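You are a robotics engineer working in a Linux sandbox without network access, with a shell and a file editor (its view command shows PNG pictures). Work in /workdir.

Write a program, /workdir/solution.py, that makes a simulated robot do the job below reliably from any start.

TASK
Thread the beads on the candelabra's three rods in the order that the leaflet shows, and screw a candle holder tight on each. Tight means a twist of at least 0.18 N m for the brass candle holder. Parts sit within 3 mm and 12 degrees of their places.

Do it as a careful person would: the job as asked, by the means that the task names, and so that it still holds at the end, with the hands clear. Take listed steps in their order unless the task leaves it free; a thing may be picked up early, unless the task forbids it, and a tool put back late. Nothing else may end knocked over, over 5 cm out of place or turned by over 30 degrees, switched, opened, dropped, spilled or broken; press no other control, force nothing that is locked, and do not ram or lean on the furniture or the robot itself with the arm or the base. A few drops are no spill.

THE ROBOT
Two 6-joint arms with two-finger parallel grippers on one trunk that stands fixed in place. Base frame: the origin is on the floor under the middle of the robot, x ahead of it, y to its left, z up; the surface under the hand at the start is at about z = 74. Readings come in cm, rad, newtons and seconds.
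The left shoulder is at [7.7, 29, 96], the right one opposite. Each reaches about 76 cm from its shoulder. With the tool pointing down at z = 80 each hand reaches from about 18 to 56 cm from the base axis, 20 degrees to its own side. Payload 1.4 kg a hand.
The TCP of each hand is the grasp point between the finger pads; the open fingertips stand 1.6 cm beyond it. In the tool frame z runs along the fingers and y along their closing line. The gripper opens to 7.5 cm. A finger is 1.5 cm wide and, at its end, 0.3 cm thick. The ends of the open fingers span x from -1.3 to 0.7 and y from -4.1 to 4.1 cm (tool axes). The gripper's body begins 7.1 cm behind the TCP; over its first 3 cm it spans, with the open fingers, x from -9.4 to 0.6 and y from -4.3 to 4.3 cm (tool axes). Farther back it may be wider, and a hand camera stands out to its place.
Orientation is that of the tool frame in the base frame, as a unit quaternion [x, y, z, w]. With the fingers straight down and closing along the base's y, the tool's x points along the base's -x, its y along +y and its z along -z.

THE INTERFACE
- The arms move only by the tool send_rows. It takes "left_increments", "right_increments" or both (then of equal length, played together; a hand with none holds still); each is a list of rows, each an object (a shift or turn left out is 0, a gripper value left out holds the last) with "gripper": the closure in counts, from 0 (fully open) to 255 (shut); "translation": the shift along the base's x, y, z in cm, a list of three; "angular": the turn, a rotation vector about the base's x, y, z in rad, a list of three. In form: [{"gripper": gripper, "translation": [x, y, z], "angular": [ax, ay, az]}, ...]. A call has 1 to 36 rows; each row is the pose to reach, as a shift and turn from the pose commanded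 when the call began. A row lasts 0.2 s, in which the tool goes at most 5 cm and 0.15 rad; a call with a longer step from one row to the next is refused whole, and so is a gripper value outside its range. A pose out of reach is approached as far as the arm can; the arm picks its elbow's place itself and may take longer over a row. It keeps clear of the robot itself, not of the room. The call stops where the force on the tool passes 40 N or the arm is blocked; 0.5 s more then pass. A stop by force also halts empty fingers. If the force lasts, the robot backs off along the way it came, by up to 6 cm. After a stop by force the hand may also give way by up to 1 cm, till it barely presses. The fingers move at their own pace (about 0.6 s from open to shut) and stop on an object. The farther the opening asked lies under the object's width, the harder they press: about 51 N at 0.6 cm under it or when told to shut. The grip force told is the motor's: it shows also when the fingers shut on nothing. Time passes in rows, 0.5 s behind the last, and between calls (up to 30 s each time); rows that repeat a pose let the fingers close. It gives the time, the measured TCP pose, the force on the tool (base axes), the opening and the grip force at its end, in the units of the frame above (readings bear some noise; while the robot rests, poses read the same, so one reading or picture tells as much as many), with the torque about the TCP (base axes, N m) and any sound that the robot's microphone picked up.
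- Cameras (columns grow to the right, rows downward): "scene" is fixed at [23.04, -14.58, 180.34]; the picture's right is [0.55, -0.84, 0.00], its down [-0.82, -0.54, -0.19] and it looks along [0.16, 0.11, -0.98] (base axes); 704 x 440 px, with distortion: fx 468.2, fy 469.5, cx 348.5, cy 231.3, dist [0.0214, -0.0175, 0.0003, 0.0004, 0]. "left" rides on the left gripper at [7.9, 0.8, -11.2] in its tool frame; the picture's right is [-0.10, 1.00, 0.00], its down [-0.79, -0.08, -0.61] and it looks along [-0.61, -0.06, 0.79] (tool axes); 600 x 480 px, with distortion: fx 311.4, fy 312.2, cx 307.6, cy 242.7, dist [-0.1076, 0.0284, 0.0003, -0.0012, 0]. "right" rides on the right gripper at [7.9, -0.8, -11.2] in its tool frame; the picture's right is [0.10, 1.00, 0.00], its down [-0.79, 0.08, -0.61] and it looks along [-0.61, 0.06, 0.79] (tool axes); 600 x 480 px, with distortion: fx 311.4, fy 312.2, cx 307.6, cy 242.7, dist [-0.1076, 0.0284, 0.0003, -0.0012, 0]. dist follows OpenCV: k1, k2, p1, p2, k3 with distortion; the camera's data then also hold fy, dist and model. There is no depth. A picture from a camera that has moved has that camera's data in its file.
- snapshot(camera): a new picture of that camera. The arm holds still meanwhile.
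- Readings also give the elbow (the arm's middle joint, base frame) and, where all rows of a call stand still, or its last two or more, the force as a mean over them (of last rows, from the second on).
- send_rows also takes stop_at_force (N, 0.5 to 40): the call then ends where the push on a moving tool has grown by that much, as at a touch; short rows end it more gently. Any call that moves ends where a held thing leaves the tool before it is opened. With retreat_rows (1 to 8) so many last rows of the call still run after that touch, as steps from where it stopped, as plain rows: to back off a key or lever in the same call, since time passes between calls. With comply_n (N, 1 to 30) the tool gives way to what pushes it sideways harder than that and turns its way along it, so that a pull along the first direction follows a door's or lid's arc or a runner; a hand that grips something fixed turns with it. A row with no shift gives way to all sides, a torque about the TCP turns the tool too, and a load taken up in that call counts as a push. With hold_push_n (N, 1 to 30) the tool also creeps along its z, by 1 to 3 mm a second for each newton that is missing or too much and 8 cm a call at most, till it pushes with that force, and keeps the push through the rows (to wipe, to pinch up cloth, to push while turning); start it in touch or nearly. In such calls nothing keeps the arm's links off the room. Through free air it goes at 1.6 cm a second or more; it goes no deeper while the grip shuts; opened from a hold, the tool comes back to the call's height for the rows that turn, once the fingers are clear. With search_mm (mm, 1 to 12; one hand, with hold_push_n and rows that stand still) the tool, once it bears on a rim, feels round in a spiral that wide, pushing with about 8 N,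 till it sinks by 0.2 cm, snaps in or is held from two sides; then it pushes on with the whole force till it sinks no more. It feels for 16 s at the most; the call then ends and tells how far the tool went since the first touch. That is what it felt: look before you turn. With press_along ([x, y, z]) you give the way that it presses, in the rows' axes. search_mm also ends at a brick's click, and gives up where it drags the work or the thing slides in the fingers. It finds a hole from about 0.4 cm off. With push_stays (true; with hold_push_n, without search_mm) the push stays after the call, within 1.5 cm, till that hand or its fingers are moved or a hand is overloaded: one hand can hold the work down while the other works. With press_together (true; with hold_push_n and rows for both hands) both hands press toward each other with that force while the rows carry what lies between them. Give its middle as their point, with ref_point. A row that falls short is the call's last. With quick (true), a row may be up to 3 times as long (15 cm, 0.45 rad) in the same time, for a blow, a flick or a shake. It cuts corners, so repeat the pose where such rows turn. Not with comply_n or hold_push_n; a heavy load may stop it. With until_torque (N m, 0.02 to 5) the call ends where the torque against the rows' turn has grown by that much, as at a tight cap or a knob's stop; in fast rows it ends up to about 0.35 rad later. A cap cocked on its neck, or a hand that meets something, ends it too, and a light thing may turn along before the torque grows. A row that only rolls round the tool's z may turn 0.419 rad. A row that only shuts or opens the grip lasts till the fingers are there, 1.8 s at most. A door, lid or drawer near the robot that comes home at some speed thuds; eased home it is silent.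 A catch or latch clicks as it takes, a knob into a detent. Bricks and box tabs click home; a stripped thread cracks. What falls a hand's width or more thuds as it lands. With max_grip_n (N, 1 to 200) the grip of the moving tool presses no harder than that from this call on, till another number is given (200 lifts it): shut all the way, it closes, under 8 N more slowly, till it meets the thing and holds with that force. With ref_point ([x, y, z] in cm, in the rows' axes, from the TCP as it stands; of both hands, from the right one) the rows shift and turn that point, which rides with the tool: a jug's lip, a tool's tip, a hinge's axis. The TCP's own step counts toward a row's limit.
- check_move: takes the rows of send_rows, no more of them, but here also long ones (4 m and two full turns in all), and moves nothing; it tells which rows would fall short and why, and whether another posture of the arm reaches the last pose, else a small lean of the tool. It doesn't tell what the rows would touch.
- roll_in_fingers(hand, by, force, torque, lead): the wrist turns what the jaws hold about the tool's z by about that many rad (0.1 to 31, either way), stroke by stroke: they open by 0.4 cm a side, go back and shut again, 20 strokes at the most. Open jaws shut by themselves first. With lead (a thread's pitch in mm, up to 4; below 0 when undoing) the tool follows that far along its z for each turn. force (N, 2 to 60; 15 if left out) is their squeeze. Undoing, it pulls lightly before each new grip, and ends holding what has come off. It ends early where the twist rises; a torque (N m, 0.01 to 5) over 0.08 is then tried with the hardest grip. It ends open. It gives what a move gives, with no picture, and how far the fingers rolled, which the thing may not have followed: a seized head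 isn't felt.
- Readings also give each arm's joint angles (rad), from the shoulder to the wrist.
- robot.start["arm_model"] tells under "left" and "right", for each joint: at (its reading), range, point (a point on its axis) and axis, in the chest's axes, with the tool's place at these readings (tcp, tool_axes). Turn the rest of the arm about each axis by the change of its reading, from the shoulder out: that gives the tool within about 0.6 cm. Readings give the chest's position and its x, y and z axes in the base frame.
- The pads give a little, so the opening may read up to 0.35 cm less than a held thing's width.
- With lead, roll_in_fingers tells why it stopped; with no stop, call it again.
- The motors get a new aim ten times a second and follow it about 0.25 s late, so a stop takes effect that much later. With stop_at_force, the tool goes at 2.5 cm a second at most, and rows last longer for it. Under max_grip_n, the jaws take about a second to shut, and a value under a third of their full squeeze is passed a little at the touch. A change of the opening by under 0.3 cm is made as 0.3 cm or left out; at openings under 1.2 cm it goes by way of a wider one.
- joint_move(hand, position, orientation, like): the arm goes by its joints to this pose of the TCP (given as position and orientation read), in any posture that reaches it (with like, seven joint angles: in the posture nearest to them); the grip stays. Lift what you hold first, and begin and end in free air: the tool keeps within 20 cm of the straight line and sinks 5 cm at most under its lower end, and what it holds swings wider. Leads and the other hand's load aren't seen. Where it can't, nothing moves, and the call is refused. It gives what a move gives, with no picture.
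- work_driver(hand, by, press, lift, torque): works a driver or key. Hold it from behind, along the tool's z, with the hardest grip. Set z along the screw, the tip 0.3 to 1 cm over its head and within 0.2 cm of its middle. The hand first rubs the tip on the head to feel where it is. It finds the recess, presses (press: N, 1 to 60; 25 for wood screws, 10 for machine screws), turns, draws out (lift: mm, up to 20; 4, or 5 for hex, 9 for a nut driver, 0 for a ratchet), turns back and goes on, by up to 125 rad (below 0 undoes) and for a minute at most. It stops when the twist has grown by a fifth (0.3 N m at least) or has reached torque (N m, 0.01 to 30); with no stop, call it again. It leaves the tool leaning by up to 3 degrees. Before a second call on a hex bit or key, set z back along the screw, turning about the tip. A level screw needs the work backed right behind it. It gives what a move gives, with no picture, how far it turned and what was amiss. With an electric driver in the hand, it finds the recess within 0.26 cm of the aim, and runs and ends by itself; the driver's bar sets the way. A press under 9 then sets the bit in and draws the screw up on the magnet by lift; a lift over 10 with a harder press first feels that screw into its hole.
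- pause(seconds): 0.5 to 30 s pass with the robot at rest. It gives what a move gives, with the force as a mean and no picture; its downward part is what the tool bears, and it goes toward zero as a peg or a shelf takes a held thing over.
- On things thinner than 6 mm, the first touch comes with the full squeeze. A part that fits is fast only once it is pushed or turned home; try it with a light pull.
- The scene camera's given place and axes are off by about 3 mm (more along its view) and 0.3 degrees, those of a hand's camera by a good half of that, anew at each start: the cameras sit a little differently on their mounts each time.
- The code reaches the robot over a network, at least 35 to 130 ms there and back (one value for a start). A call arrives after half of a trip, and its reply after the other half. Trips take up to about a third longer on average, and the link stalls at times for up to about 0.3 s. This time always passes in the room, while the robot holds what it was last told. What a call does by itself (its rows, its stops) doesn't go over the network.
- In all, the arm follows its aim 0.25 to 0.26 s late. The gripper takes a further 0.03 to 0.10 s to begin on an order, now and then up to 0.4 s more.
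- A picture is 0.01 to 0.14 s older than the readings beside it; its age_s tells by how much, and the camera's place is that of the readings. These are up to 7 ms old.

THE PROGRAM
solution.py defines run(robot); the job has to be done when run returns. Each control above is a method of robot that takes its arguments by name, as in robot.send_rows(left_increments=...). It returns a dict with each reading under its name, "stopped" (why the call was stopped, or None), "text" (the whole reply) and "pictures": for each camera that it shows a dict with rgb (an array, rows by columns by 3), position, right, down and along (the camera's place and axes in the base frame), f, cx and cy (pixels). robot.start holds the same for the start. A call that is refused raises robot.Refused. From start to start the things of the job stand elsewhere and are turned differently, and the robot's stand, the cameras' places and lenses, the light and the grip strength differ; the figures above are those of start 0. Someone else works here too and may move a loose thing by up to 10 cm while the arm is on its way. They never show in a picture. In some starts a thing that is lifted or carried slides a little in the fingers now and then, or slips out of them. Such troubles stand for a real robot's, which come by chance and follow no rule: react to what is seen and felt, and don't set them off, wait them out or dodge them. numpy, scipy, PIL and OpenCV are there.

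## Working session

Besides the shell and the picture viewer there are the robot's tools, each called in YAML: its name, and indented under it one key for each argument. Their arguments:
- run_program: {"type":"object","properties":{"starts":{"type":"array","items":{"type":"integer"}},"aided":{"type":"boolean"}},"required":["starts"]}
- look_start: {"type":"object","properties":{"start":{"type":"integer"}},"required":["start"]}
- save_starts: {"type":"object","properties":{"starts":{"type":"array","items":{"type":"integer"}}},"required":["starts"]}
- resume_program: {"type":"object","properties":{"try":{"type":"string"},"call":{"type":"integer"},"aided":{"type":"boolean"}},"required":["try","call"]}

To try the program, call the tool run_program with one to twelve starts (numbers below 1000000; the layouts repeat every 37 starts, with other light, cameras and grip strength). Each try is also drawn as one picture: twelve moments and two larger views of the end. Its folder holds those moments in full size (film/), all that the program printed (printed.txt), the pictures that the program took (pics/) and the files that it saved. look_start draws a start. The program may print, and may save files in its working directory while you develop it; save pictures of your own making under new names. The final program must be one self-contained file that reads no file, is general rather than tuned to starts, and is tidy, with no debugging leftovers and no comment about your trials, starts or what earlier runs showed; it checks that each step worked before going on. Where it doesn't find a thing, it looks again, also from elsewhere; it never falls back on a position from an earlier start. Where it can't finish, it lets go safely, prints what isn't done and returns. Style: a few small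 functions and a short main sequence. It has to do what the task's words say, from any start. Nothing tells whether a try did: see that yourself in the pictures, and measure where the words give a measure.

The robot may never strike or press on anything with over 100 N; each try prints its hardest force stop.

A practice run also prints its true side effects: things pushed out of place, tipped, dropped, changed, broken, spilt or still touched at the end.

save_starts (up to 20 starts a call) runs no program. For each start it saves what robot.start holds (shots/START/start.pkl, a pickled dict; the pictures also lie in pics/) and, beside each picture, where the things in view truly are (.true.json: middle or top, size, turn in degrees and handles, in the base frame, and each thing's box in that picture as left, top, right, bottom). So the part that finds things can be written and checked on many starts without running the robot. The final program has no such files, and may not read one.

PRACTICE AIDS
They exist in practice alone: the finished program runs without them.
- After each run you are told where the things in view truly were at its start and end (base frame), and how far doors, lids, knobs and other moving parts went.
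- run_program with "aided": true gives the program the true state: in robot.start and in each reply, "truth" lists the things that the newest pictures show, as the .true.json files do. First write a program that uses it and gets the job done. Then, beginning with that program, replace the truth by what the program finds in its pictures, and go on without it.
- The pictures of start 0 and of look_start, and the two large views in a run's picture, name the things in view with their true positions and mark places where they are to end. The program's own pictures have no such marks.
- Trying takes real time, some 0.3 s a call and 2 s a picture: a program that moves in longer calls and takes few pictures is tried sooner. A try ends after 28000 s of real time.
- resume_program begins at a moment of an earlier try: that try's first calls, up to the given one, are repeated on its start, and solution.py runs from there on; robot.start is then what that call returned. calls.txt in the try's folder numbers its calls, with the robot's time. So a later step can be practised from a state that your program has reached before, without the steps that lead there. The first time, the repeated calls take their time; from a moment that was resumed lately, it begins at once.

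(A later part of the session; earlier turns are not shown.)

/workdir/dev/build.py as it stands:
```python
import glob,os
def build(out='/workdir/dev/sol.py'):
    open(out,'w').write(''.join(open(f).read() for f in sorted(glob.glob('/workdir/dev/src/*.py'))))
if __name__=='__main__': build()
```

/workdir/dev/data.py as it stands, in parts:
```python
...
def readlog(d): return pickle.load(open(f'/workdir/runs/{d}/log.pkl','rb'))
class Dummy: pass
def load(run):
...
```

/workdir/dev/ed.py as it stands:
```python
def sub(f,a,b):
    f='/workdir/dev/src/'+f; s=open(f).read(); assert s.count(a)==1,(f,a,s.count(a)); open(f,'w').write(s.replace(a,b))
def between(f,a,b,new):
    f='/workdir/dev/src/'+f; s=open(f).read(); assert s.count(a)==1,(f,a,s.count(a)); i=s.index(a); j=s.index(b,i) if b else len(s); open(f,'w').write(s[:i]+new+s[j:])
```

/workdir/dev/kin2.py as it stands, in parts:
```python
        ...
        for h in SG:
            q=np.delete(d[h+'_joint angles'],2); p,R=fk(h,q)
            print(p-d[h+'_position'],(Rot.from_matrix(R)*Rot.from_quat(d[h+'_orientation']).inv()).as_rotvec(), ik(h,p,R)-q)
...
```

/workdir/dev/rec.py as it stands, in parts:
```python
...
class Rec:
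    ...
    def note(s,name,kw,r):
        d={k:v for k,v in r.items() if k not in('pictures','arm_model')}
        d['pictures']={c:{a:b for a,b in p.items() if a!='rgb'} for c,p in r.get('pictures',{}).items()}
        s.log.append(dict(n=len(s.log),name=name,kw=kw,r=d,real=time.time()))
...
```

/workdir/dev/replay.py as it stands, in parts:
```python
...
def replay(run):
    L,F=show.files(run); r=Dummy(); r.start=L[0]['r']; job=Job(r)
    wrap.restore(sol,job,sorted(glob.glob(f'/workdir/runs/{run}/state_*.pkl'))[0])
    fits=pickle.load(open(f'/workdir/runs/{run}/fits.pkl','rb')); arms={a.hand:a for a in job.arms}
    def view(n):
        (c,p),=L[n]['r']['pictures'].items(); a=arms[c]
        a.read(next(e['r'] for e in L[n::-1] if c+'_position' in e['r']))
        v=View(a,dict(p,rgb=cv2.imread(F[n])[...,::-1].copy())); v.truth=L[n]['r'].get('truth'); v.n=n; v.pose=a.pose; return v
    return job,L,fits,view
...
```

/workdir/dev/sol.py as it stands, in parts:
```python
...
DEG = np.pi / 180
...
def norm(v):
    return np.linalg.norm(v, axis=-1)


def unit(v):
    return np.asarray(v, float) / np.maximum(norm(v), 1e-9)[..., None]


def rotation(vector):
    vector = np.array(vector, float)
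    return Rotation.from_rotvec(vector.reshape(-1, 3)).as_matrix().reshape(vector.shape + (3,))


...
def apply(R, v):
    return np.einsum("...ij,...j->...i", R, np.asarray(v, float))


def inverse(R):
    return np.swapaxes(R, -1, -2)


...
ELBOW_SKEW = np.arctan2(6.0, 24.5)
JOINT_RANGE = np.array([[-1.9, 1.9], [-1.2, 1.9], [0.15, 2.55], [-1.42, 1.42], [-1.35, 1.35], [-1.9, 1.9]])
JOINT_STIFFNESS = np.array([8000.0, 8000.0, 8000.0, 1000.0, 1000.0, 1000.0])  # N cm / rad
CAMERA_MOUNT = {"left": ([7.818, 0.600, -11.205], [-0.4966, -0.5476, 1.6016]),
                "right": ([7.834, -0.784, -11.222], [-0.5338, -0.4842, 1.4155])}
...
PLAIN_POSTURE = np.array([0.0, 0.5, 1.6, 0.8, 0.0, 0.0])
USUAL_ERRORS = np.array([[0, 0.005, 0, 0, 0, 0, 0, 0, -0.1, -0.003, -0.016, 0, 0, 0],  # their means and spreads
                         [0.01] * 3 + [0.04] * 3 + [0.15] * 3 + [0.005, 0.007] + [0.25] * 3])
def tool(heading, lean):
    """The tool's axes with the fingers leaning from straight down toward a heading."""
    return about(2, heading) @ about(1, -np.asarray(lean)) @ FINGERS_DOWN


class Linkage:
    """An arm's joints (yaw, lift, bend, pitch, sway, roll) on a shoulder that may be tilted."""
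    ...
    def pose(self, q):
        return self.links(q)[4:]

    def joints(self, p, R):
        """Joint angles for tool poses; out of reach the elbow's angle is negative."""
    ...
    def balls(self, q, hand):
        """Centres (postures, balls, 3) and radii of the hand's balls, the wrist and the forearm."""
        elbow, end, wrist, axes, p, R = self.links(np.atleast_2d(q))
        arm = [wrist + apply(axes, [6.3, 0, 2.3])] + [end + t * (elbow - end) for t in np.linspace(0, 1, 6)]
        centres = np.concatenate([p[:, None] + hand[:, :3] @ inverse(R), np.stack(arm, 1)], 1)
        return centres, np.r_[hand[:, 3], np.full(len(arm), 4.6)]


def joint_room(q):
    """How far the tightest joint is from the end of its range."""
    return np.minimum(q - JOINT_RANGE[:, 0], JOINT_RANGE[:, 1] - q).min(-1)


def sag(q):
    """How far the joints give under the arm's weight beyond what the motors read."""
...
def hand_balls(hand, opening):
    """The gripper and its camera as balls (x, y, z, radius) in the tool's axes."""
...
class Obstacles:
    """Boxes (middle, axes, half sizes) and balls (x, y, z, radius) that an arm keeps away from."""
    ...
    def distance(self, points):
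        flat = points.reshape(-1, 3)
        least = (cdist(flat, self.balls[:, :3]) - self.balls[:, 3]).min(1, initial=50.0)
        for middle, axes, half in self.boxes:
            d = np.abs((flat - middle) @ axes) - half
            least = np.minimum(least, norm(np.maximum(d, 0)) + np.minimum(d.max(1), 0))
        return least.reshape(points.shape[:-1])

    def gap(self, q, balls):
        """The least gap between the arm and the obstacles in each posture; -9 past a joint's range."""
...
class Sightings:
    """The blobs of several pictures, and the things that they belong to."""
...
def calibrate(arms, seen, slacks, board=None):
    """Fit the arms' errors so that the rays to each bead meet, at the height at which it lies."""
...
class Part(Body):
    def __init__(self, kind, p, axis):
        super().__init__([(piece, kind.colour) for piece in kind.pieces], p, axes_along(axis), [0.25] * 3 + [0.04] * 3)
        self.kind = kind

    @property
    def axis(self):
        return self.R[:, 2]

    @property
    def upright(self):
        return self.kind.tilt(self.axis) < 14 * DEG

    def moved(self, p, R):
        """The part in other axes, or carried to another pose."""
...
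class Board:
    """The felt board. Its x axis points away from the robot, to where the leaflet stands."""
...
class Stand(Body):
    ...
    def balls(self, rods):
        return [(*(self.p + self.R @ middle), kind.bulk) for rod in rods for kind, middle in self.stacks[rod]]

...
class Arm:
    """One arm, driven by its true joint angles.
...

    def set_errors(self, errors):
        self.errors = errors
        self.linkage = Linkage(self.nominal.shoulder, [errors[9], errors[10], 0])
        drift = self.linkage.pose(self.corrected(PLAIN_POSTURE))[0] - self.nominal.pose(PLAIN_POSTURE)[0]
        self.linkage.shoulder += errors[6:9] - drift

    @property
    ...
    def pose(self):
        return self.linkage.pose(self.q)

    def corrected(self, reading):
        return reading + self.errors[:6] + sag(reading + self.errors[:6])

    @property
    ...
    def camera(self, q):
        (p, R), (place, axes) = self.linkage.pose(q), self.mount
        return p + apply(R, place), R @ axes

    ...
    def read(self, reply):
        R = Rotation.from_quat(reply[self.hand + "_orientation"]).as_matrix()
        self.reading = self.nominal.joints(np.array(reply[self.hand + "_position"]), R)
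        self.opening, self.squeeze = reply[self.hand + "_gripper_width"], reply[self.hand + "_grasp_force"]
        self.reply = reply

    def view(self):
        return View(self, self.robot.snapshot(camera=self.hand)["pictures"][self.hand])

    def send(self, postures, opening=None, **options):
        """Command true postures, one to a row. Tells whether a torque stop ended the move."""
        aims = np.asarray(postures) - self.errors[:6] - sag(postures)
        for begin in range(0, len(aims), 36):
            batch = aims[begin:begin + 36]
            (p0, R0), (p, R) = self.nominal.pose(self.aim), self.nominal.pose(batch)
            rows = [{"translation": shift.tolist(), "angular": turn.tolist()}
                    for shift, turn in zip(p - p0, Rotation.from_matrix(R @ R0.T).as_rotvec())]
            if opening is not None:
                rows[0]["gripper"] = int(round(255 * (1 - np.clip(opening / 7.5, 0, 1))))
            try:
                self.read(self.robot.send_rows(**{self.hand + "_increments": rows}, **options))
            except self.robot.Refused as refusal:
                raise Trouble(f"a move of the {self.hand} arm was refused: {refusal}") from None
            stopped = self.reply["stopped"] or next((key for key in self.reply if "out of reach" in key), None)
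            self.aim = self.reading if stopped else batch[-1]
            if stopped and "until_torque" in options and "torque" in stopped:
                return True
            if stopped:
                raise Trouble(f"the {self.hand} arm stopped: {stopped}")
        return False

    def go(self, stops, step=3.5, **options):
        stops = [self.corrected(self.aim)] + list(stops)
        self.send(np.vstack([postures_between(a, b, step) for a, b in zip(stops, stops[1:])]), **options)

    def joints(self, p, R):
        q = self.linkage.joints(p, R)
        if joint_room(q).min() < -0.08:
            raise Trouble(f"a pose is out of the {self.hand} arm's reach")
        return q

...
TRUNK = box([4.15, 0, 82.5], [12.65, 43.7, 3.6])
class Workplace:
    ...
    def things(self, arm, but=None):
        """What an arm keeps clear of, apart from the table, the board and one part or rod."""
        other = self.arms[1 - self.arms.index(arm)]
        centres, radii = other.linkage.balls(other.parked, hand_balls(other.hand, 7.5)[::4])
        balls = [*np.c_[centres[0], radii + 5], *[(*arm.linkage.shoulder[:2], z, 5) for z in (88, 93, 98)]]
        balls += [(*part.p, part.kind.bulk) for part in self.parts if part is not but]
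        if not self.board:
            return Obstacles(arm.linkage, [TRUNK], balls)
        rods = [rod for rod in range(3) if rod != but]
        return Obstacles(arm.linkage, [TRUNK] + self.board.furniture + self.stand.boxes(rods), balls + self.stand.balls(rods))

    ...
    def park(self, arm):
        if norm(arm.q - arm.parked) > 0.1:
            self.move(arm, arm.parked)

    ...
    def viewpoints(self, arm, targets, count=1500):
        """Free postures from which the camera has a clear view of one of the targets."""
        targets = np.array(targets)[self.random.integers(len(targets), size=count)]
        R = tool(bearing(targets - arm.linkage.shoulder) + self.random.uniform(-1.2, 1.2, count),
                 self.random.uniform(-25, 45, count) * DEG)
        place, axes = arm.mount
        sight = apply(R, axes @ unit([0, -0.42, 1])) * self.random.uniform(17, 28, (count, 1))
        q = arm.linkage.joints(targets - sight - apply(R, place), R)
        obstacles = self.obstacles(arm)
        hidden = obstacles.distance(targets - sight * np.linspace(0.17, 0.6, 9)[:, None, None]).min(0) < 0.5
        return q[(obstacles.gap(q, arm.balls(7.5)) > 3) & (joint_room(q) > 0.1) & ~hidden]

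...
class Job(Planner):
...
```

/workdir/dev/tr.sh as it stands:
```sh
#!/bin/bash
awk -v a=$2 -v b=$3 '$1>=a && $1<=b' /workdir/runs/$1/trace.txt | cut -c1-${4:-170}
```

View /workdir/pics/a.png

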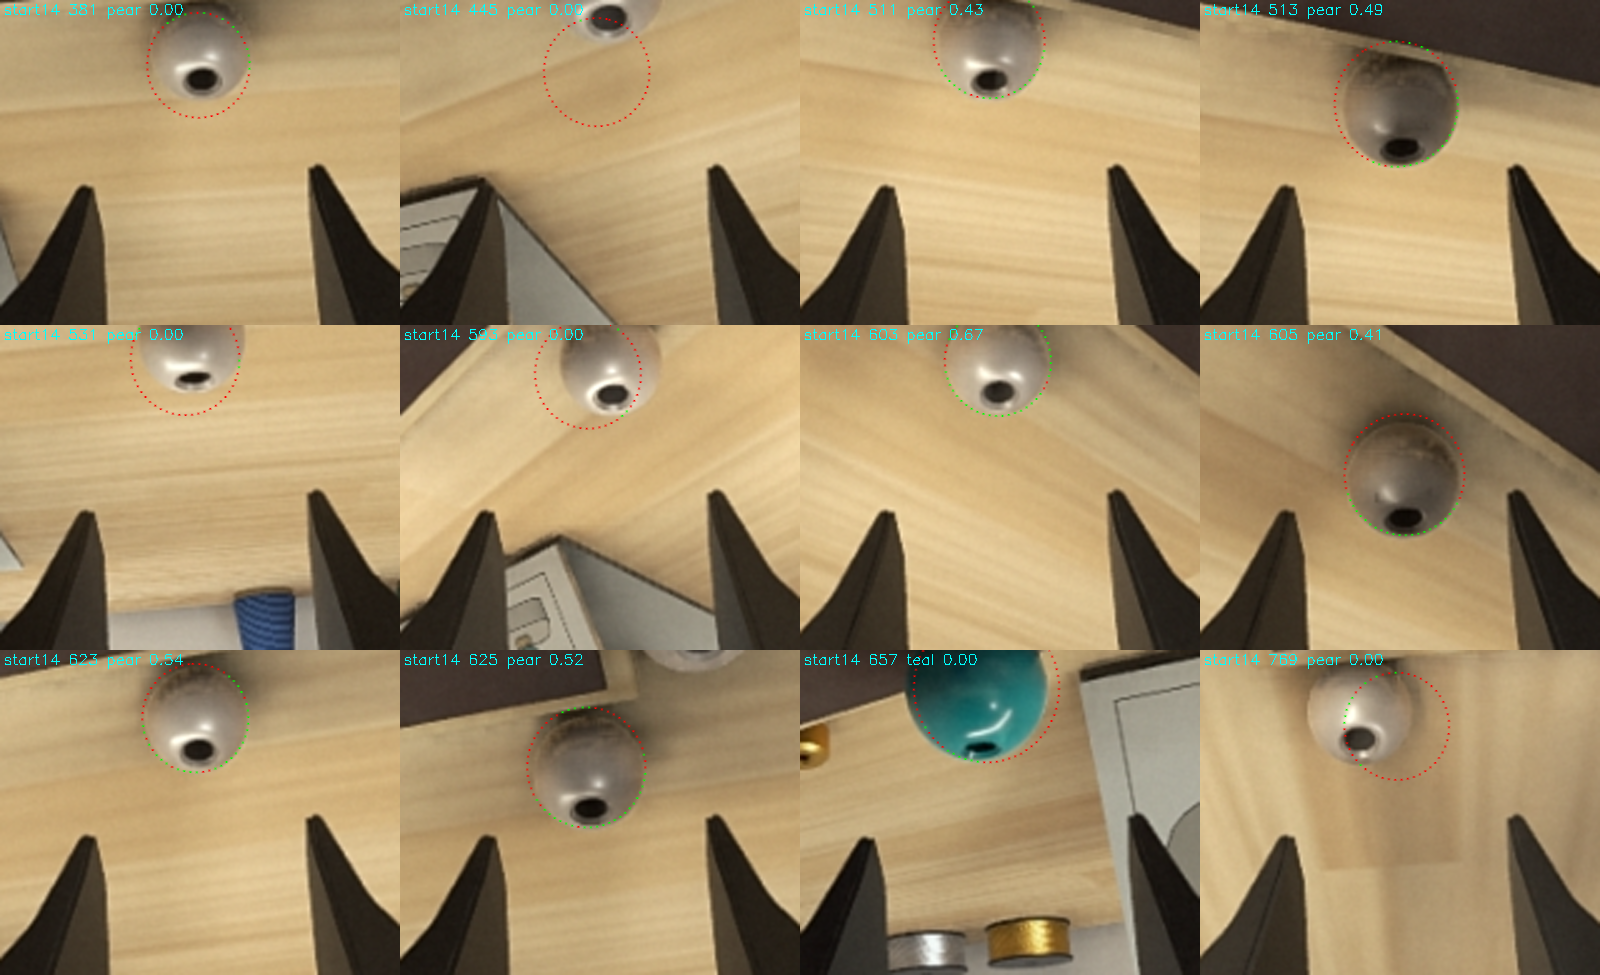

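```bash
cd /workdir/dev; cat > t4.py <<'E'
from data import *
np.set_printoptions(precision=2,suppress=True,linewidth=200)
def model(a,x,Q,var,lim=.2):
    lk=Linkage(a.nominal.shoulder,[x[9],x[10],0]); d=lambda r:r+x[:6]+sag(r+x[:6])
    shift=x[6:9]-(lk.pose(d(PLAIN_POSTURE))[0]-a.nominal.pose(PLAIN_POSTURE)[0])
    if 'o' in var: lk.shoulder=lk.shoulder+x[14:17]; shift=shift-x[14:17]
    q=d(Q); p,R=lk.pose(q)
    if 'c' in var: p=p+shift
    else:
        if 'l' in var: ch=(lk.joints(p+shift*1e-3,R)-q)*1e3
        else: t=lk.joints(p+shift,R); ch=t-q
        if 'j' in var: ch=np.clip(ch,-lim,lim)
        elif 'n' in var: ch=ch*np.minimum(1,(lim+x[17])/norm(ch))[:,None]
        else: ch=ch*np.minimum(1,(lim+x[17])/abs(ch).max(1))[:,None]
        p,R=lk.pose(q+ch)
    place,turn=CAMERA_MOUNT[a.hand]
    return p+apply(R,place+x[11:14]),R@rotation(turn),shift
if __name__=='__main__':
  for run,h in (('020_start14','left'),('020_start14','right'),('020_start0','left'),('020_start0','right'),('020_start7','left'),('020_start1','left')):
    D=pickle.load(open(f'pnp_{run}.pkl','rb')); r=Dummy(); r.start=readlog(run)[0]['r']; a=Arm(r,h)
    d=[o for o in D if o['arm']==h and o['sd'][:3].max()<.2 and o['r']>.72]
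    Q=np.array([o['q'] for o in d]); P=np.array([o['p'] for o in d]); RR=np.array([o['R'] for o in d]); look=unit([0,-.3,1])*20; g=Q[:,2]>.95
    U=np.c_[USUAL_ERRORS,[[0]*4,[.5]*3+[.05]]]; print(run,h)
    for var in ('c','e','eo','l','lo','en','eno'):
        def res(x):
            p,R,s=model(a,x,Q,var); return np.c_[P+RR@look-p-R@look,Rotation.from_matrix(RR@inverse(R)).as_rotvec()/DEG]
        o=least_squares(lambda x:np.r_[(res(x)/[.06,.06,.1,.3,.3,.3]).ravel(),(x-U[0])/U[1]],U[0],x_scale=U[1],loss='soft_l1'); x=o.x; e=res(x)
        print('  %3s %4.0f'%(var,o.cost),np.sqrt((e[g]**2).mean(0)),np.sqrt((e[~g]**2).mean(0)),x[14:],x[9:11]*100)
E
python3 t4.py
```

```text
020_start14 left
    c  485 [0.13 0.11 0.1  0.23 0.34 0.26] [0.7  0.25 0.1  0.26 0.38 0.3 ] [0. 0. 0. 0.] [ 0.34 -1.57]
    e  381 [0.13 0.11 0.1  0.23 0.34 0.26] [0.08 0.25 0.18 0.26 0.38 0.29] [ 0.    0.    0.   -0.03] [ 0.31 -1.56]
   eo  357 [0.13 0.11 0.11 0.22 0.34 0.26] [0.17 0.13 0.12 0.26 0.38 0.29] [ 0.19  0.43 -0.84 -0.  ] [ 0.33 -1.49]
    l  385 [0.14 0.11 0.12 0.22 0.35 0.26] [0.09 0.22 0.14 0.26 0.38 0.29] [-0.    0.    0.   -0.05] [ 0.37 -1.43]
   lo  377 [0.14 0.11 0.11 0.22 0.35 0.26] [0.16 0.17 0.09 0.26 0.39 0.29] [ 0.3   0.24 -0.47 -0.06] [ 0.34 -1.42]
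   en  381 [0.13 0.11 0.1  0.23 0.34 0.26] [0.08 0.25 0.18 0.26 0.38 0.29] [0.   0.   0.   0.01] [ 0.31 -1.56]
  eno  359 [0.13 0.11 0.11 0.22 0.34 0.26] [0.18 0.14 0.11 0.26 0.38 0.29] [ 0.28  0.41 -0.69  0.02] [ 0.33 -1.5 ]
020_start14 right
    c  255 [0.16 0.19 0.17 0.25 0.29 0.28] [0.55 0.15 0.16 0.31 0.55 0.37] [0. 0. 0. 0.] [ 0.17 -1.32]
    e  149 [0.12 0.13 0.16 0.24 0.27 0.29] [0.14 0.15 0.17 0.32 0.52 0.37] [0. 0. 0. 0.] [-0.29 -1.21]
   eo  144 [0.12 0.13 0.15 0.24 0.26 0.28] [0.14 0.15 0.15 0.3  0.52 0.37] [ 0.1  -0.08 -0.55  0.01] [-0.26 -1.21]
    l  134 [0.12 0.12 0.16 0.23 0.26 0.29] [0.1  0.13 0.15 0.33 0.51 0.37] [-0.  0.  0. -0.] [-0.47 -1.02]
   lo  129 [0.11 0.11 0.16 0.24 0.24 0.28] [0.12 0.11 0.15 0.3  0.51 0.37] [ 0.08 -0.23 -0.33  0.02] [-0.41 -1.09]
   en  149 [0.12 0.13 0.16 0.24 0.27 0.29] [0.14 0.15 0.17 0.32 0.52 0.37] [0.   0.   0.   0.05] [-0.27 -1.23]
  eno  145 [0.12 0.13 0.15 0.24 0.26 0.28] [0.15 0.14 0.15 0.31 0.52 0.37] [ 0.11 -0.09 -0.53  0.06] [-0.25 -1.23]
020_start0 left
    c   96 [0.09 0.09 0.09 0.25 0.29 0.26] [0.12 0.17 0.09 0.14 0.19 0.25] [0. 0. 0. 0.] [ 0.84 -1.85]
    e   94 [0.09 0.09 0.09 0.26 0.29 0.26] [0.04 0.18 0.12 0.14 0.18 0.25] [0.   0.   0.   0.01] [ 0.84 -1.87]
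   eo   90 [0.08 0.09 0.09 0.25 0.28 0.26] [0.05 0.05 0.06 0.15 0.19 0.25] [ 1.04  1.06 -0.88 -0.01] [ 0.84 -1.78]
    l   92 [0.09 0.09 0.09 0.24 0.29 0.26] [0.07 0.11 0.1  0.17 0.19 0.25] [0. 0. 0. 0.] [ 0.92 -1.69]
   lo   90 [0.09 0.09 0.09 0.25 0.28 0.26] [0.03 0.07 0.12 0.17 0.18 0.24] [0.25 0.61 0.11 0.01] [ 0.86 -1.7 ]
   en   94 [0.09 0.09 0.09 0.26 0.29 0.26] [0.04 0.18 0.12 0.14 0.18 0.25] [0.   0.   0.   0.06] [ 0.84 -1.88]
  eno   92 [0.08 0.09 0.09 0.26 0.29 0.26] [0.04 0.19 0.12 0.14 0.19 0.25] [ 0.1  -0.39  0.16 -0.02] [ 0.85 -1.87]
020_start0 right
    c  154 [0.08 0.1  0.12 0.19 0.32 0.46] [0.1  0.15 0.08 0.36 0.19 0.34] [0. 0. 0. 0.] [-0.68 -0.7 ]
    e  154 [0.08 0.1  0.12 0.19 0.32 0.46] [0.09 0.15 0.08 0.36 0.2  0.34] [0.   0.   0.   0.01] [-0.66 -0.74]
   eo  152 [0.08 0.1  0.12 0.2  0.32 0.46] [0.06 0.15 0.08 0.36 0.19 0.34] [ 0.1  -0.85  0.07  0.01] [-0.71 -0.66]
    l  152 [0.08 0.1  0.12 0.2  0.32 0.46] [0.07 0.15 0.08 0.37 0.19 0.34] [0. 0. 0. 0.] [-0.74 -0.64]
   lo  151 [0.08 0.1  0.12 0.2  0.32 0.46] [0.06 0.15 0.08 0.37 0.19 0.34] [-0.16 -0.15  0.05 -0.01] [-0.77 -0.64]
   en  155 [0.08 0.1  0.12 0.19 0.32 0.46] [0.08 0.15 0.08 0.36 0.2  0.34] [0.   0.   0.   0.03] [-0.66 -0.75]
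  eno  152 [0.08 0.1  0.12 0.2  0.32 0.46] [0.06 0.15 0.08 0.36 0.19 0.34] [ 0.2  -0.91  0.01  0.  ] [-0.7  -0.66]
020_start7 left
    c   91 [0.08 0.07 0.1  0.25 0.37 0.24] [0.12 0.   0.03 0.06 0.15 0.04] [0. 0. 0. 0.] [ 0.29 -2.41]
    e   91 [0.08 0.07 0.1  0.25 0.37 0.24] [0.12 0.   0.03 0.06 0.15 0.04] [0. 0. 0. 0.] [ 0.29 -2.41]
   eo   91 [0.08 0.07 0.1  0.25 0.37 0.24] [0.12 0.   0.03 0.06 0.15 0.04] [-0. -0.  0. -0.] [ 0.29 -2.41]
    l   90 [0.08 0.07 0.1  0.24 0.37 0.24] [0.02 0.09 0.02 0.04 0.15 0.05] [ 0.  0.  0. -0.] [ 0.39 -2.31]
   lo   90 [0.07 0.07 0.1  0.24 0.38 0.24] [0.07 0.04 0.02 0.05 0.16 0.04] [0.05 0.49 0.04 0.  ] [ 0.36 -2.4 ]
   en   91 [0.08 0.07 0.1  0.25 0.37 0.24] [0.12 0.   0.03 0.06 0.15 0.04] [ 0.  0.  0. -0.] [ 0.29 -2.41]
  eno   91 [0.08 0.07 0.1  0.25 0.37 0.24] [0.12 0.   0.03 0.06 0.15 0.04] [-0. -0. -0.  0.] [ 0.29 -2.41]
020_start1 left
    c  104 [0.06 0.08 0.06 0.22 0.27 0.19] [0.04 0.04 0.07 0.23 0.08 0.11] [0. 0. 0. 0.] [ 0.35 -1.82]
    e  104 [0.06 0.08 0.06 0.22 0.27 0.19] [0.04 0.04 0.07 0.23 0.08 0.11] [0. 0. 0. 0.] [ 0.35 -1.82]
   eo  104 [0.06 0.08 0.06 0.22 0.27 0.19] [0.04 0.04 0.07 0.23 0.08 0.11] [-0. -0.  0.  0.] [ 0.35 -1.82]
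    l  105 [0.06 0.08 0.06 0.22 0.27 0.19] [0.04 0.02 0.04 0.24 0.08 0.11] [0. 0. 0. 0.] [ 0.37 -1.73]
   lo  104 [0.06 0.08 0.06 0.22 0.27 0.19] [0.   0.01 0.06 0.23 0.08 0.11] [-0.29  0.12 -0.03  0.  ] [ 0.36 -1.79]
   en  104 [0.06 0.08 0.06 0.22 0.27 0.19] [0.04 0.04 0.07 0.23 0.08 0.11] [0. 0. 0. 0.] [ 0.35 -1.82]
  eno  104 [0.06 0.08 0.06 0.22 0.27 0.19] [0.04 0.04 0.07 0.23 0.08 0.11] [-0. -0.  0.  0.] [ 0.35 -1.82]
```

```bash
cd /workdir/dev; python3 - <<'E'
from replay import *
np.set_printoptions(precision=2,suppress=True,linewidth=200)
s=pickle.load(open('/workdir/shots/0/start.pkl','rb'))
m=s['arm_model']['left']; print({k:(v if k!='joints' else [j['range'] for j in v]) for k,v in m.items()} if isinstance(m,dict) else m)
for run,n,h in (('020_start1',855,0),('020_start7',701,1)):
    job,L,fits,view=replay(run); a=job.arms[h]; print(a.errors[:6])
    for e in L[n-3:n]:
        r=e['r']
        if a.hand+'_position' in r: a.read(r); print(e['n']+1,a.reading,a.q,r[a.hand+'_joint angles'],{k:v for k,v in r.items() if 'reach' in k})
E
./tr.sh 020_start1 840 880; cat t_plan.py
```

```text
{'at': [0.51592, 0.22323, 0.0, 1.59034, 1.31266, 1.57289, 0.5147], 'range': [[-2.58309, 3.01942], [-1.53589, 2.05949], [0.0, 0.0], [0.03491, 3.05433], [-1.53589, 1.53589], [0.03491, 3.10669], [-2.05949, 2.05949]], 'point': [[6.0, 30.0, -4.09], [7.74, 29.01, 0.0], [7.74, 29.01, 0.0], [12.82, 26.13, 25.75], [34.76, 13.69, 25.68], [38.3, 11.68, 18.34], [34.91, 13.61, 14.75]], 'axis': [[0.0, 0.0, -1.0], [0.4933, 0.8699, 0.0], [0.0, 0.0, 0.0], [0.4933, 0.8699, 0.0], [0.4933, 0.8699, 0.0], [0.8698, -0.4933, 0.0153], [-0.0144, 0.0058, 0.9999]], 'slides': [False, False, False, False, False, False, False], 'tcp': [30.7, 13.54, 1.59], 'tool_axes': [[-0.9999, 0.0011, -0.0144], [0.0012,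 1.0, -0.0057], [0.0144, -0.0058, -0.9999]]}
[ 0.    0.01 -0.01 -0.04 -0.02 -0.03]
853 [-0.52  0.37  1.42  0.79  0.34  0.74] [-0.51  0.39  1.41  0.75  0.32  0.71] [0.517, 0.368, 0.0, 1.66, 0.791, 1.911, 0.737] {}
854 [-0.53  0.33  1.33  0.94  0.34  0.75] [-0.53  0.35  1.33  0.9   0.32  0.73] [0.531, 0.328, 0.0, 1.573, 0.937, 1.911, 0.749] {}
855 [ 0.34 -0.12  2.26  0.66  0.03 -0.06] [ 0.34 -0.11  2.26  0.62  0.01 -0.08] [-0.342, -0.124, 0.0, 2.505, 0.656, 1.599, -0.059] {'left hand out of reach, approached as far as the arm can': "row 17 (row 17: the arm would meet the robot's body; short by 0.7 cm and 0.017 rad)"}
[-0.    0.01  0.   -0.01  0.01  0.04]
699 [ 1.07  1.2   0.47  1.41  0.44 -1.2 ] [ 1.07  1.22  0.48  1.4   0.45 -1.16] [1.072, 1.204, 0.0, 0.709, 1.41, 1.126, 1.201] {}
701 [ 1.08  1.21  0.55  1.33  0.45 -1.21] [ 1.07  1.22  0.56  1.32  0.46 -1.16] [1.077, 1.204, 0.0, 0.794, 1.332, 1.117, 1.204] {'right hand out of reach, approached as far as the arm can': "row 3 (row 3: the arm would meet the robot's body; short by 0.8 cm and 0.0 rad)"}
 840    grip 2.49
 841    swing 0.12 False  turned -1.56 real 3174 [-0.11, -0.41, 0.23] [-9.9, 1.9, -1.1]
 845    grip 2.49
 846    swing 0.12 True stopped in row 3 ( turned -0.08 real 3195 [0.05, -0.05, -0.04] [-1.9, 1.9, -0.8]
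 850    grip 2.49
 852    swing 0.25 True stopped in row 7 ( turned -0.14 real 3241 [0.05, -0.14, 0.01] [-0.8, 0.1, -0.6]
 854  done t=1162 real=3246 stand [40.63 19.46 77.06] 15.2
 854   advance cand 1
 854    pick l cand@[22.72 36.87 77.1 ]/0 h14/l7 1.00
 855     !! TROUBLE the left arm stopped: left hand out of reach, approached as far as the arm can
 855   recover cand 1
 855    inspect cand@[22.72 36.87 77.1 ]/0
 863    stock [0, 0, 0, 0, 0, 1] stand [40.63 19.46 77.06] 15.2
 863   advance cand 1
 863    pick l cand@[22.73 36.93 77.1 ]/0 h105/l27 1.00
 865     fit cand 0.66 [0.66 0.66] [22.81 36.86 77.08] moved [ 0.08 -0.07 -0.02] turn 0.1
 867     fit cand 0.73 [0.73 0.73] [22.81 36.93 77.02] moved [ 0.    0.06 -0.06] turn 0.9
 869     grip 2.49
 871     fit cand* 0.92  [ 0.32 -0.05  1.95] moved [-0.08 -0.05  0.13] turn 1.0
 871    start_holder l 1 h29/l29 1.57
 873     fit cand* 0.85  [ 0.3  -0.06  1.99] moved [-0.02 -0.06  0.04] turn 0.7
 873     fit stand 0.84  [40.59 19.41 76.82] moved [-0.04 -0.05 -0.28] turn 0.4
 875     fit cand* 0.81  [ 0.28 -0.05  2.03] moved [-0.02 -0.05  0.04] turn 0.2
 875     fit stand 0.83  [40.63 19.63 76.78] moved [ 0.04  0.23 -0.04] turn 0.1
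 878     fit cand* 0.74 [0.74 0.74] [ 0.29 -0.06  2.02] moved [ 0.01 -0.06 -0.01] turn 0.2
 878     fit stand 0.82  [40.63 19.59 76.77] moved [ 0.01 -0.05 -0.02] turn 0.1
from data import *
import time
W=pickle.load(open('world.pkl','rb'))
for run in RUNS:
    if len(sys.argv)>1 and run.split('start')[1] not in sys.argv[1:]: continue
    r=Dummy(); r.start=readlog(run)[0]['r']; w=Planner(r); E,w.board,w.stand.p,w.stand.R,P=W[run]
    for a,e in zip(w.arms,E): a.set_errors(e)
    w.parts=[Part(KINDS[k],p,a) for k,p,a in P]; t0=time.time(); s=''
    for kind,rods in ORDER:
        for rod in rods:
            try:
                (c,arm,part,R,h),rel=w.choose(kind,rod)
                s+=' %s%d:%s%d/%.1f%s'%(kind.name[:2],rod,arm.hand[0],round(np.arcsin(-R[2,0])/DEG),c,'*' if rel else '')
                w.parts.remove(part)
            except Trouble as t: s+=' [%s %s]'%(t,[p.p for p in w.parts if p.kind is kind])
            w.stand.add(rod,kind)
    print(run,'%.0fs'%(time.time()-t0),s,flush=True)
```

```bash
cd /workdir; cp solution.py dev/wrapper_solution.txt; cat > solution.py <<'E'
import sys; sys.path.insert(0,'/workdir/dev')
import sol,pickle,time
from sol import *
def run(robot):
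    job=Job(robot); arm=job.arms[0]; rng=np.random.default_rng(0)
    job.park(job.arms[1]); arm.go([arm.linkage.joints(np.array([30,22,95.]),tool(0,0))],opening=3.5)
    n=30000; p=rng.uniform([14,-12,76],[30,58,84],(n,3)); R=tool(rng.uniform(-3.1,3.1,n),rng.uniform(-35,53,n)*DEG)
    q=arm.nominal.joints(p,R); ob=Obstacles(arm.nominal,[TRUNK],[(6,30,z,5) for z in (88,93,98)])
    g=np.concatenate([ob.gap(c,hand_balls('left',3.5)) for c in np.array_split(q,30)])
    idx=np.flatnonzero((g>-1.5)&(g<3.5))[:1500]; out=[]; p0,R0=arm.nominal.pose(arm.aim); t0=time.time()
    for i in idx:
        way=np.linspace(arm.aim,q[i],3)[1:]; P,RR=arm.nominal.pose(way)
        r=robot.check_move(left_increments=[dict(translation=(a-p0).tolist(),angular=Rotation.from_matrix(b@R0.T).as_rotvec().tolist()) for a,b in zip(P,RR)])
        out.append((q[i],g[i],r['text']))
        if time.time()-t0>400: break
    pickle.dump(out,open('chk.pkl','wb')); print(len(out),time.time()-t0)
    for o in out[:6]: print(o[1],o[2])
E
```

```text
(no output)
```

run_program:
  starts: [7]
  aided: true

```text
start 7: the program ran to its end; ended at 65 s after 1502 calls; force stops 0; side effects: none; picture: runs/021_start7/film.png
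truly, at the start (base frame, cm): candelabra base middle [37.1, 5.1, 83.5], turned -79.0 degrees; gold spacer bead middle [38.2, 21.1, 75.6], turned 173.0 degrees; large teal bead middle [22.6, -17.6, 76.6], turned -125.0 degrees; pink faceted bead middle [51.5, -20.4, 76.0], turned 54.0 degrees; large cream pearl middle [26.1, 42.9, 75.1], turned 136.0 degrees; purple barrel bead middle [46.5, -25.6, 76.4], turned 129.0 degrees; purple barrel bead middle [45.2, -10.7, 76.4], turned -79.0 degrees; large cream pearl middle [21.3, 40.1, 75.1], turned -161.0 degrees; large teal bead middle [40.1, -18.9, 76.6], turned -28.0 degrees; large cream pearl middle [27.7, 26.9, 76.2], turned -163.0 degrees; pink faceted bead middle [28.2, -15.2, 76.0], turned 104.0 degrees; gold spacer bead middle [27.7, -21.9, 75.6], turned -142.0 degrees; gold spacer bead middle [29.0, -26.7, 75.6], turned 72.0 degrees; large teal bead middle [22.8, 9.3, 76.6], turned 55.0 degrees; pink faceted bead middle [36.9, 39.4, 76.0], turned 80.0 degrees; large cream pearl middle [31.5, -19.6, 76.2], turned -175.0 degrees
truly, at the end (base frame, cm): candelabra base middle [37.1, 5.1, 83.5], turned -79.0 degrees; gold spacer bead middle [38.2, 21.1, 75.6], turned 173.0 degrees; large teal bead middle [22.6, -17.6, 76.6], turned -125.0 degrees; pink faceted bead middle [51.5, -20.4, 76.0], turned 54.0 degrees; large cream pearl middle [26.1, 42.9, 75.1], turned 136.0 degrees; purple barrel bead middle [46.5, -25.6, 76.4], turned 129.0 degrees; purple barrel bead middle [45.2, -10.7, 76.4], turned -79.0 degrees; large cream pearl middle [21.3, 40.1, 75.1], turned -161.0 degrees; large teal bead middle [40.1, -18.9, 76.6], turned -28.0 degrees; large cream pearl middle [27.7, 26.9, 76.2], turned -163.0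 degrees; pink faceted bead middle [28.2, -15.2, 76.0], turned 104.0 degrees; gold spacer bead middle [27.7, -21.9, 75.6], turned -142.0 degrees; gold spacer bead middle [29.0, -26.7, 75.6], turned 72.0 degrees; large teal bead middle [22.8, 9.3, 76.6], turned 55.0 degrees; pink faceted bead middle [36.9, 39.4, 76.0], turned 80.0 degrees; large cream pearl middle [31.5, -19.6, 76.2], turned -175.0 degrees
1500 141.75857734680176
-0.8187817944431315 left hand would fall short: row 2 (row 2: the arm would meet the robot's body; short by 6.1 cm and 0.506 rad; no clear posture reaches the last pose from here)
-0.6434647651340377 left hand would fall short: row 2 (row 2: the arm would meet the robot's body; short by 0.7 cm and 0.052 rad; no clear posture reaches the last pose from here; it does with the tool turned by [-0.105, 0.227, -0.017] rad about the base axes)
0.3154163444560395 every row is in reach
0.7107602163139288 every row is in reach
0.10826705456248575 every row is in reach
-0.046359993307454106 every row is in reach
```

```bash
cd /workdir; cp dev/wrapper_solution.txt solution.py; cd dev; cat > t5.py <<'E'
from data import *
np.set_printoptions(precision=2,suppress=True,linewidth=200)
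D=pickle.load(open('/workdir/runs/021_start7/chk.pkl','rb')); lk=Linkage([6,30,96])
Q=np.array([d[0] for d in D]); G=np.array([d[1] for d in D]); bad=np.array(['short' in d[2] for d in D]); body=np.array(["robot's body" in d[2] for d in D])
print(bad.sum(),body.sum(),set(d[2].split('(')[1].split(';')[0] for d in D if 'short' in d[2]))
C,r=lk.balls(Q,hand_balls('left',3.5)); names=np.array(['fing']*64+['rail']*25+['motor']*3+['stalk']*9+['cam']+['wrist']+['fore']*6)
gt=Obstacles(lk,[TRUNK],[]).distance(C)-r; gs=Obstacles(lk,[],[(6,30,z,5) for z in (88,93,98)]).distance(C)-r
edges=[-1.5,-1,-.5,-.25,0,.25,.5,.75,1,1.5,2,2.5,3.5]; print(edges)
for nm,g,o in(('trunk',gt,gs),('shoulder',gs,gt)):
  for n in dict.fromkeys(names):
    s=(names[g.argmin(1)]==n)&(o.min(1)>g.min(1)+1); m=g.min(1)
    if s.any(): print(nm,n,' '.join('%d/%d'%((bad&s&(m>a)&(m<=b)).sum(),(s&(m>a)&(m<=b)).sum()) for a,b in zip(edges,edges[1:])))
p,R=lk.pose(Q)
for i in np.flatnonzero(bad&(G>.7))[:25]: print(Q[i],p[i],'%.1f %s %.1f %s'%(gt[i].min(),names[gt[i].argmin()],gs[i].min(),names[gs[i].argmin()]),C[i,101],D[i][2].split(';')[1][:30])
E
python3 t5.py
```

```text
364 361 {'row 2: joint 6 at its end ', 'row 2: the arm would meet the other arm', "row 2: the arm would meet the robot's body"}
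[-1.5, -1, -0.5, -0.25, 0, 0.25, 0.5, 0.75, 1, 1.5, 2, 2.5, 3.5]
trunk fing 82/82 73/74 24/41 6/31 4/36 0/41 2/37 2/27 3/67 0/61 0/59 0/119
trunk rail 42/42 31/35 9/14 4/17 2/18 1/26 0/15 0/22 1/53 0/33 0/46 2/84
trunk motor 0/0 0/0 0/0 0/0 0/0 0/0 0/0 0/0 0/1 0/0 0/0 0/0
trunk stalk 1/1 0/0 0/0 0/0 1/1 0/1 1/1 0/0 0/3 0/0 0/1 0/1
trunk cam 22/23 21/28 6/14 3/18 2/16 0/14 0/11 2/14 0/39 0/52 0/43 1/88
shoulder cam 1/1 1/1 1/2 0/0 1/1 1/1 1/2 0/1 0/1 0/1 0/4 0/4
[ 1.51  0.16  2.38  0.28 -0.54  1.73] [19.69 52.06 82.01] 3.3 rail 9.2 fore [20.86 51.45 97.01]  short by 6.2 cm and 1.518 rad
[ 1.46  0.02  2.45  0.29 -0.75 -1.37] [16.45 49.48 80.2 ] 1.3 rail 7.8 fore [ 1.65 49.67 82.99]  short by 4.6 cm and 0.157 rad
[ 1.22  0.02  2.24  0.67 -0.02  0.53] [14.37 45.63 82.53] 0.9 fing 5.3 cam [15.14 37.23 95.  ]  short by 5.7 cm and 0.332 rad
[-1.21  1.19  0.45  1.38  0.23 -1.07] [ 29.54 -11.19  81.73] 2.9 rail 18.0 fore [33.65 -7.6  95.76]  short by 2.0 cm and 0.105 rad
[-0.66 -0.03  2.47  0.25  0.12  0.5 ] [20.92 18.33 78.75] 0.8 cam 3.5 cam [ 9.61 20.68 88.4 ]  short by 0.5 cm and 0.0 rad
[ 1.27  0.03  2.25  0.64 -0.02  0.78] [14.7  46.64 82.01] 1.1 fing 8.4 cam [18.03 38.81 94.43]  short by 5.6 cm and 0.367 rad
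[ 0.96  0.22  2.42 -0.14 -0.43 -0.76] [24.64 49.31 76.65] 3.3 cam 8.8 fore [10.58 48.5  82.  ]  short by 8.1 cm and 0.175 rad
[ 1.24 -0.08  2.29  0.63  0.07  0.89] [14.15 46.91 82.89] 0.9 fing 8.7 cam [18.78 38.16 94.24]  short by 5.8 cm and 0.384 rad
[-0.76  0.42  2.3   0.44  0.88  1.9 ] [26.84 24.08 76.29] 0.9 cam 11.1 fore [18.29 11.69 76.92]  short by 4.3 cm and 0.419 rad
[ 1.3   0.14  2.26  0.56 -0.05  0.68] [14.16 46.32 79.87] 1.2 fing 7.3 cam [16.66 38.87 92.71]  short by 6.9 cm and 0.419 rad
[ 1.65  0.39  2.21  0.62 -0.44  0.91] [14.87 46.72 79.62] 0.7 fing 10.5 rail [15.71 45.45 94.6 ]  short by 7.2 cm and 0.628 rad
[ 1.17  0.52  2.04  0.69 -0.12  0.31] [15.62 44.27 76.93] 0.7 fing 7.2 cam [14.69 40.58 91.5 ]  short by 4.4 cm and 0.209 rad
[-0.04  0.12  2.27  0.7  -0.01  0.04] [19.33 29.13 80.91] 1.7 fing 0.7 cam [13.08 29.79 94.6 ]  short by 1.5 cm and 0.017 rad
[ 1.29  0.03  2.28  0.59 -0.    1.06] [15.03 47.41 81.32] 1.0 fing 10.3 fore [20.69 40.71 93.57]  short by 5.1 cm and 0.367 rad
```

```bash
cd /workdir/dev; cp sol.py sol_020.py; cat ed.py; python3 - <<'E'
from ed import *
between('e_arm','    def set_errors','    @property\n    def q',"""    def set_errors(self, errors):
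        self.errors, self.shift = errors, np.zeros(3)
        self.linkage = Linkage(self.nominal.shoulder, [errors[9], errors[10], 0])
        self.shift = errors[6:9] + self.nominal.pose(PLAIN_POSTURE)[0] - self.linkage.pose(self.corrected(PLAIN_POSTURE))[0]

""")
sub('e_arm',"""        return reading + self.errors[:6] + sag(reading + self.errors[:6])
""","""        \"\"\"The true joint angles at a reading. Near full stretch the joints can make only a part of the shift.\"\"\"
        q = reading + self.errors[:6] + sag(reading + self.errors[:6])
        p, R = self.linkage.pose(q)
        change = 1000 * (self.linkage.joints(p + self.shift / 1000, R) - q)
        return q + change / np.maximum(abs(change).max(-1, keepdims=True) / 0.18, 1)

    def reading_at(self, q):
        reading = np.array(q)
        for _ in range(10):
            reading += 0.8 * (q - self.corrected(reading))
        return reading
""")
sub('e_arm',"aims = np.asarray(postures) - self.errors[:6] - sag(postures)","aims = self.reading_at(postures)")
sub('a_core',"[0.15, 2.55]","[0.25, 2.55]")
sub('f_world',"z, 5) for z in (88, 93, 98)","z, 6.5) for z in (88, 93, 98)")
sub('f_world',"(joint_room(q) > 0.1) & ~hidden","(joint_room(q) > 0.1) & (q[:, 2] > 0.6) & ~hidden")
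E
python3 build.py; grep -n "def set_errors" -A12 sol.py; cat > t6.py <<'E'
"""redo the survey's calibration from a run's pictures and compare with measured camera poses"""
from replay import *
np.set_printoptions(precision=2,suppress=True,linewidth=200)
def recal(run):
    job,L,fits,view=replay(run); end=int(sorted(glob.glob(f'/workdir/runs/{run}/state_*.pkl'))[0][-8:-4])
    for a in job.arms: a.set_errors(USUAL_ERRORS[0])
    V=[view(e['n']) for e in L[1:end] if e['name']=='snapshot']
    calibrate(job.arms,Sightings(V[:12]),(0.15, 0.1, 0.06, 0.03, 0.02)); board=Board(V[:12])
    for v in V: v.place()
    calibrate(job.arms,Sightings(V),(0.03, 0.02, 0.012),board)
    return job,L,fits,view,V
def judge(run,job):
    D=pickle.load(open(f'pnp_{run}.pkl','rb'))
    for a in job.arms:
        d=[o for o in D if o['arm']==a.hand and o['sd'][:3].max()<.2 and o['r']>.72]
        Q=np.array([o['q'] for o in d]); P=np.array([o['p'] for o in d]); RR=np.array([o['R'] for o in d]); look=unit([0,-.1,1])*15
        p,R=a.camera(a.corrected(Q)); e=P+RR@look-p-R@look; reach=norm((p+R@look-a.nominal.shoulder)[:,:2])
        print(run,a.hand,a.errors[6:9],a.errors[9:11]*100,a.errors[11:],'rot',Rotation.from_matrix(RR@inverse(R)).as_rotvec().mean(0)/DEG,'\n   ',*[e[(reach>lo)&(reach<=hi)].mean(0) for lo,hi in((0,30),(30,42),(42,54),(54,80))],e.std(0))
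if __name__=='__main__':
    for run in sys.argv[1:]: judge(run,recal(run)[0])
E
python3 t6.py 020_start14 020_start0 020_start7 020_start1 2>&1 | grep -v -i "warn\|ret ="
```

```text
def sub(f,a,b):
    f='/workdir/dev/src/'+f; s=open(f).read(); assert s.count(a)==1,(f,a,s.count(a)); open(f,'w').write(s.replace(a,b))
def between(f,a,b,new):
    f='/workdir/dev/src/'+f; s=open(f).read(); assert s.count(a)==1,(f,a,s.count(a)); i=s.index(a); j=s.index(b,i) if b else len(s); open(f,'w').write(s[:i]+new+s[j:])
810:    def set_errors(self, errors):
811-        self.errors = errors
812-        self.linkage = Linkage(self.nominal.shoulder, [errors[9], errors[10], 0])
813-        drift = self.linkage.pose(self.corrected(PLAIN_POSTURE))[0] - self.nominal.pose(PLAIN_POSTURE)[0]
814-        self.linkage.shoulder += errors[6:9] - drift
815-
816-    @property
817-    def q(self):
818-        return self.corrected(self.reading)
819-
820-    @property
821-    def pose(self):
822-        return self.linkage.pose(self.q)
  print(run,a.hand,a.errors[6:9],a.errors[9:11]*100,a.errors[11:],'rot',Rotation.from_matrix(RR@inverse(R)).as_rotvec().mean(0)/DEG,'\n   ',*[e[(reach>lo)&(reach<=hi)].mean(0) for lo,hi in((0,30),(30,42),(42,54),(54,80))],e.std(0))
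020_start14 left [-0.02 -0.01 -0.25] [-0.39 -0.99] [ 0.02  0.28 -0.11] rot [ 0.42 -0.13  0.16] 
    [-0.25 -0.08  0.29] [-0.21 -0.17  0.27] [-0.27 -0.09  0.23] [-0.55  0.01  0.15] [0.28 0.15 0.16]
020_start14 right [0.02 0.01 0.06] [-0.48 -1.36] [-0.1   0.02 -0.01] rot [ 0.08 -0.08  0.08] 
    [nan nan nan] [-0.11  0.02 -0.02] [-0.27 -0.08  0.16] [-0.82 -0.21 -0.07] [0.48 0.2  0.2 ]
020_start0 left [-0.05 -0.   -0.15] [ 0.29 -1.9 ] [ 0.27  0.22 -0.23] rot [ 0.22 -0.03  0.03] 
    [-0.15 -0.01  0.18] [-0.09  0.11  0.11] [-0.15  0.09  0.12] [-0.24  0.28 -0.09] [0.12 0.12 0.12]
020_start0 right [0.05 0.   0.02] [-0.58 -1.47] [ 0.09  0.2  -0.13] rot [0.1  0.16 0.01] 
    [-0.05  0.15 -0.21] [-0.07  0.09 -0.07] [-0.    0.07  0.08] [0.01 0.12 0.02] [0.09 0.13 0.14]
020_start7 left [ 0.02  0.11 -0.15] [ 0.2  -2.25] [-0.21  0.08  0.37] rot [0.14 0.12 0.12] 
    [-0.05  0.08  0.09] [-0.14 -0.01  0.15] [-0.15  0.01  0.11] [-0.21  0.04  0.04] [0.1  0.09 0.09]
020_start7 right [-0.02 -0.11 -0.13] [-0.02 -1.64] [-0.09  0.05  0.08] rot [-0.08  0.17  0.09] 
    [-0.11  0.14  0.05] [-0.04  0.04  0.08] [-0.04  0.08  0.16] [nan nan nan] [0.08 0.12 0.08]
020_start1 left [ 0.04  0.02 -0.26] [-0.47 -1.71] [-0.4  -0.03  0.33] rot [ 0.3  -0.17  0.04] 
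    [-0.06 -0.04  0.15] [-0.03 -0.05  0.15] [ 0.09  0.07 -0.01] [nan nan nan] [0.08 0.1  0.1 ]
020_start1 right [-0.04 -0.02  0.01] [ 0.12 -1.91] [-0.16  0.05 -0.18] rot [ 0.06 -0.25 -0.17] 
    [ 0.03  0.08 -0.04] [ 0.01 -0.04 -0.03] [0.04 0.08 0.06] [-0.02 -0.07  0.19] [0.07 0.09 0.13]Traceback (most recent call last):
  File "<stdin>", line 2, in <module>
  File "/workdir/dev/ed.py", line 4, in between
    f='/workdir/dev/src/'+f; s=open(f).read(); assert s.count(a)==1,(f,a,s.count(a)); i=s.index(a); j=s.index(b,i) if b else len(s); open(f,'w').write(s[:i]+new+s[j:])
                               ~~~~^^^
FileNotFoundError: [Errno 2] No such file or directory: '/workdir/dev/src/e_arm'
```

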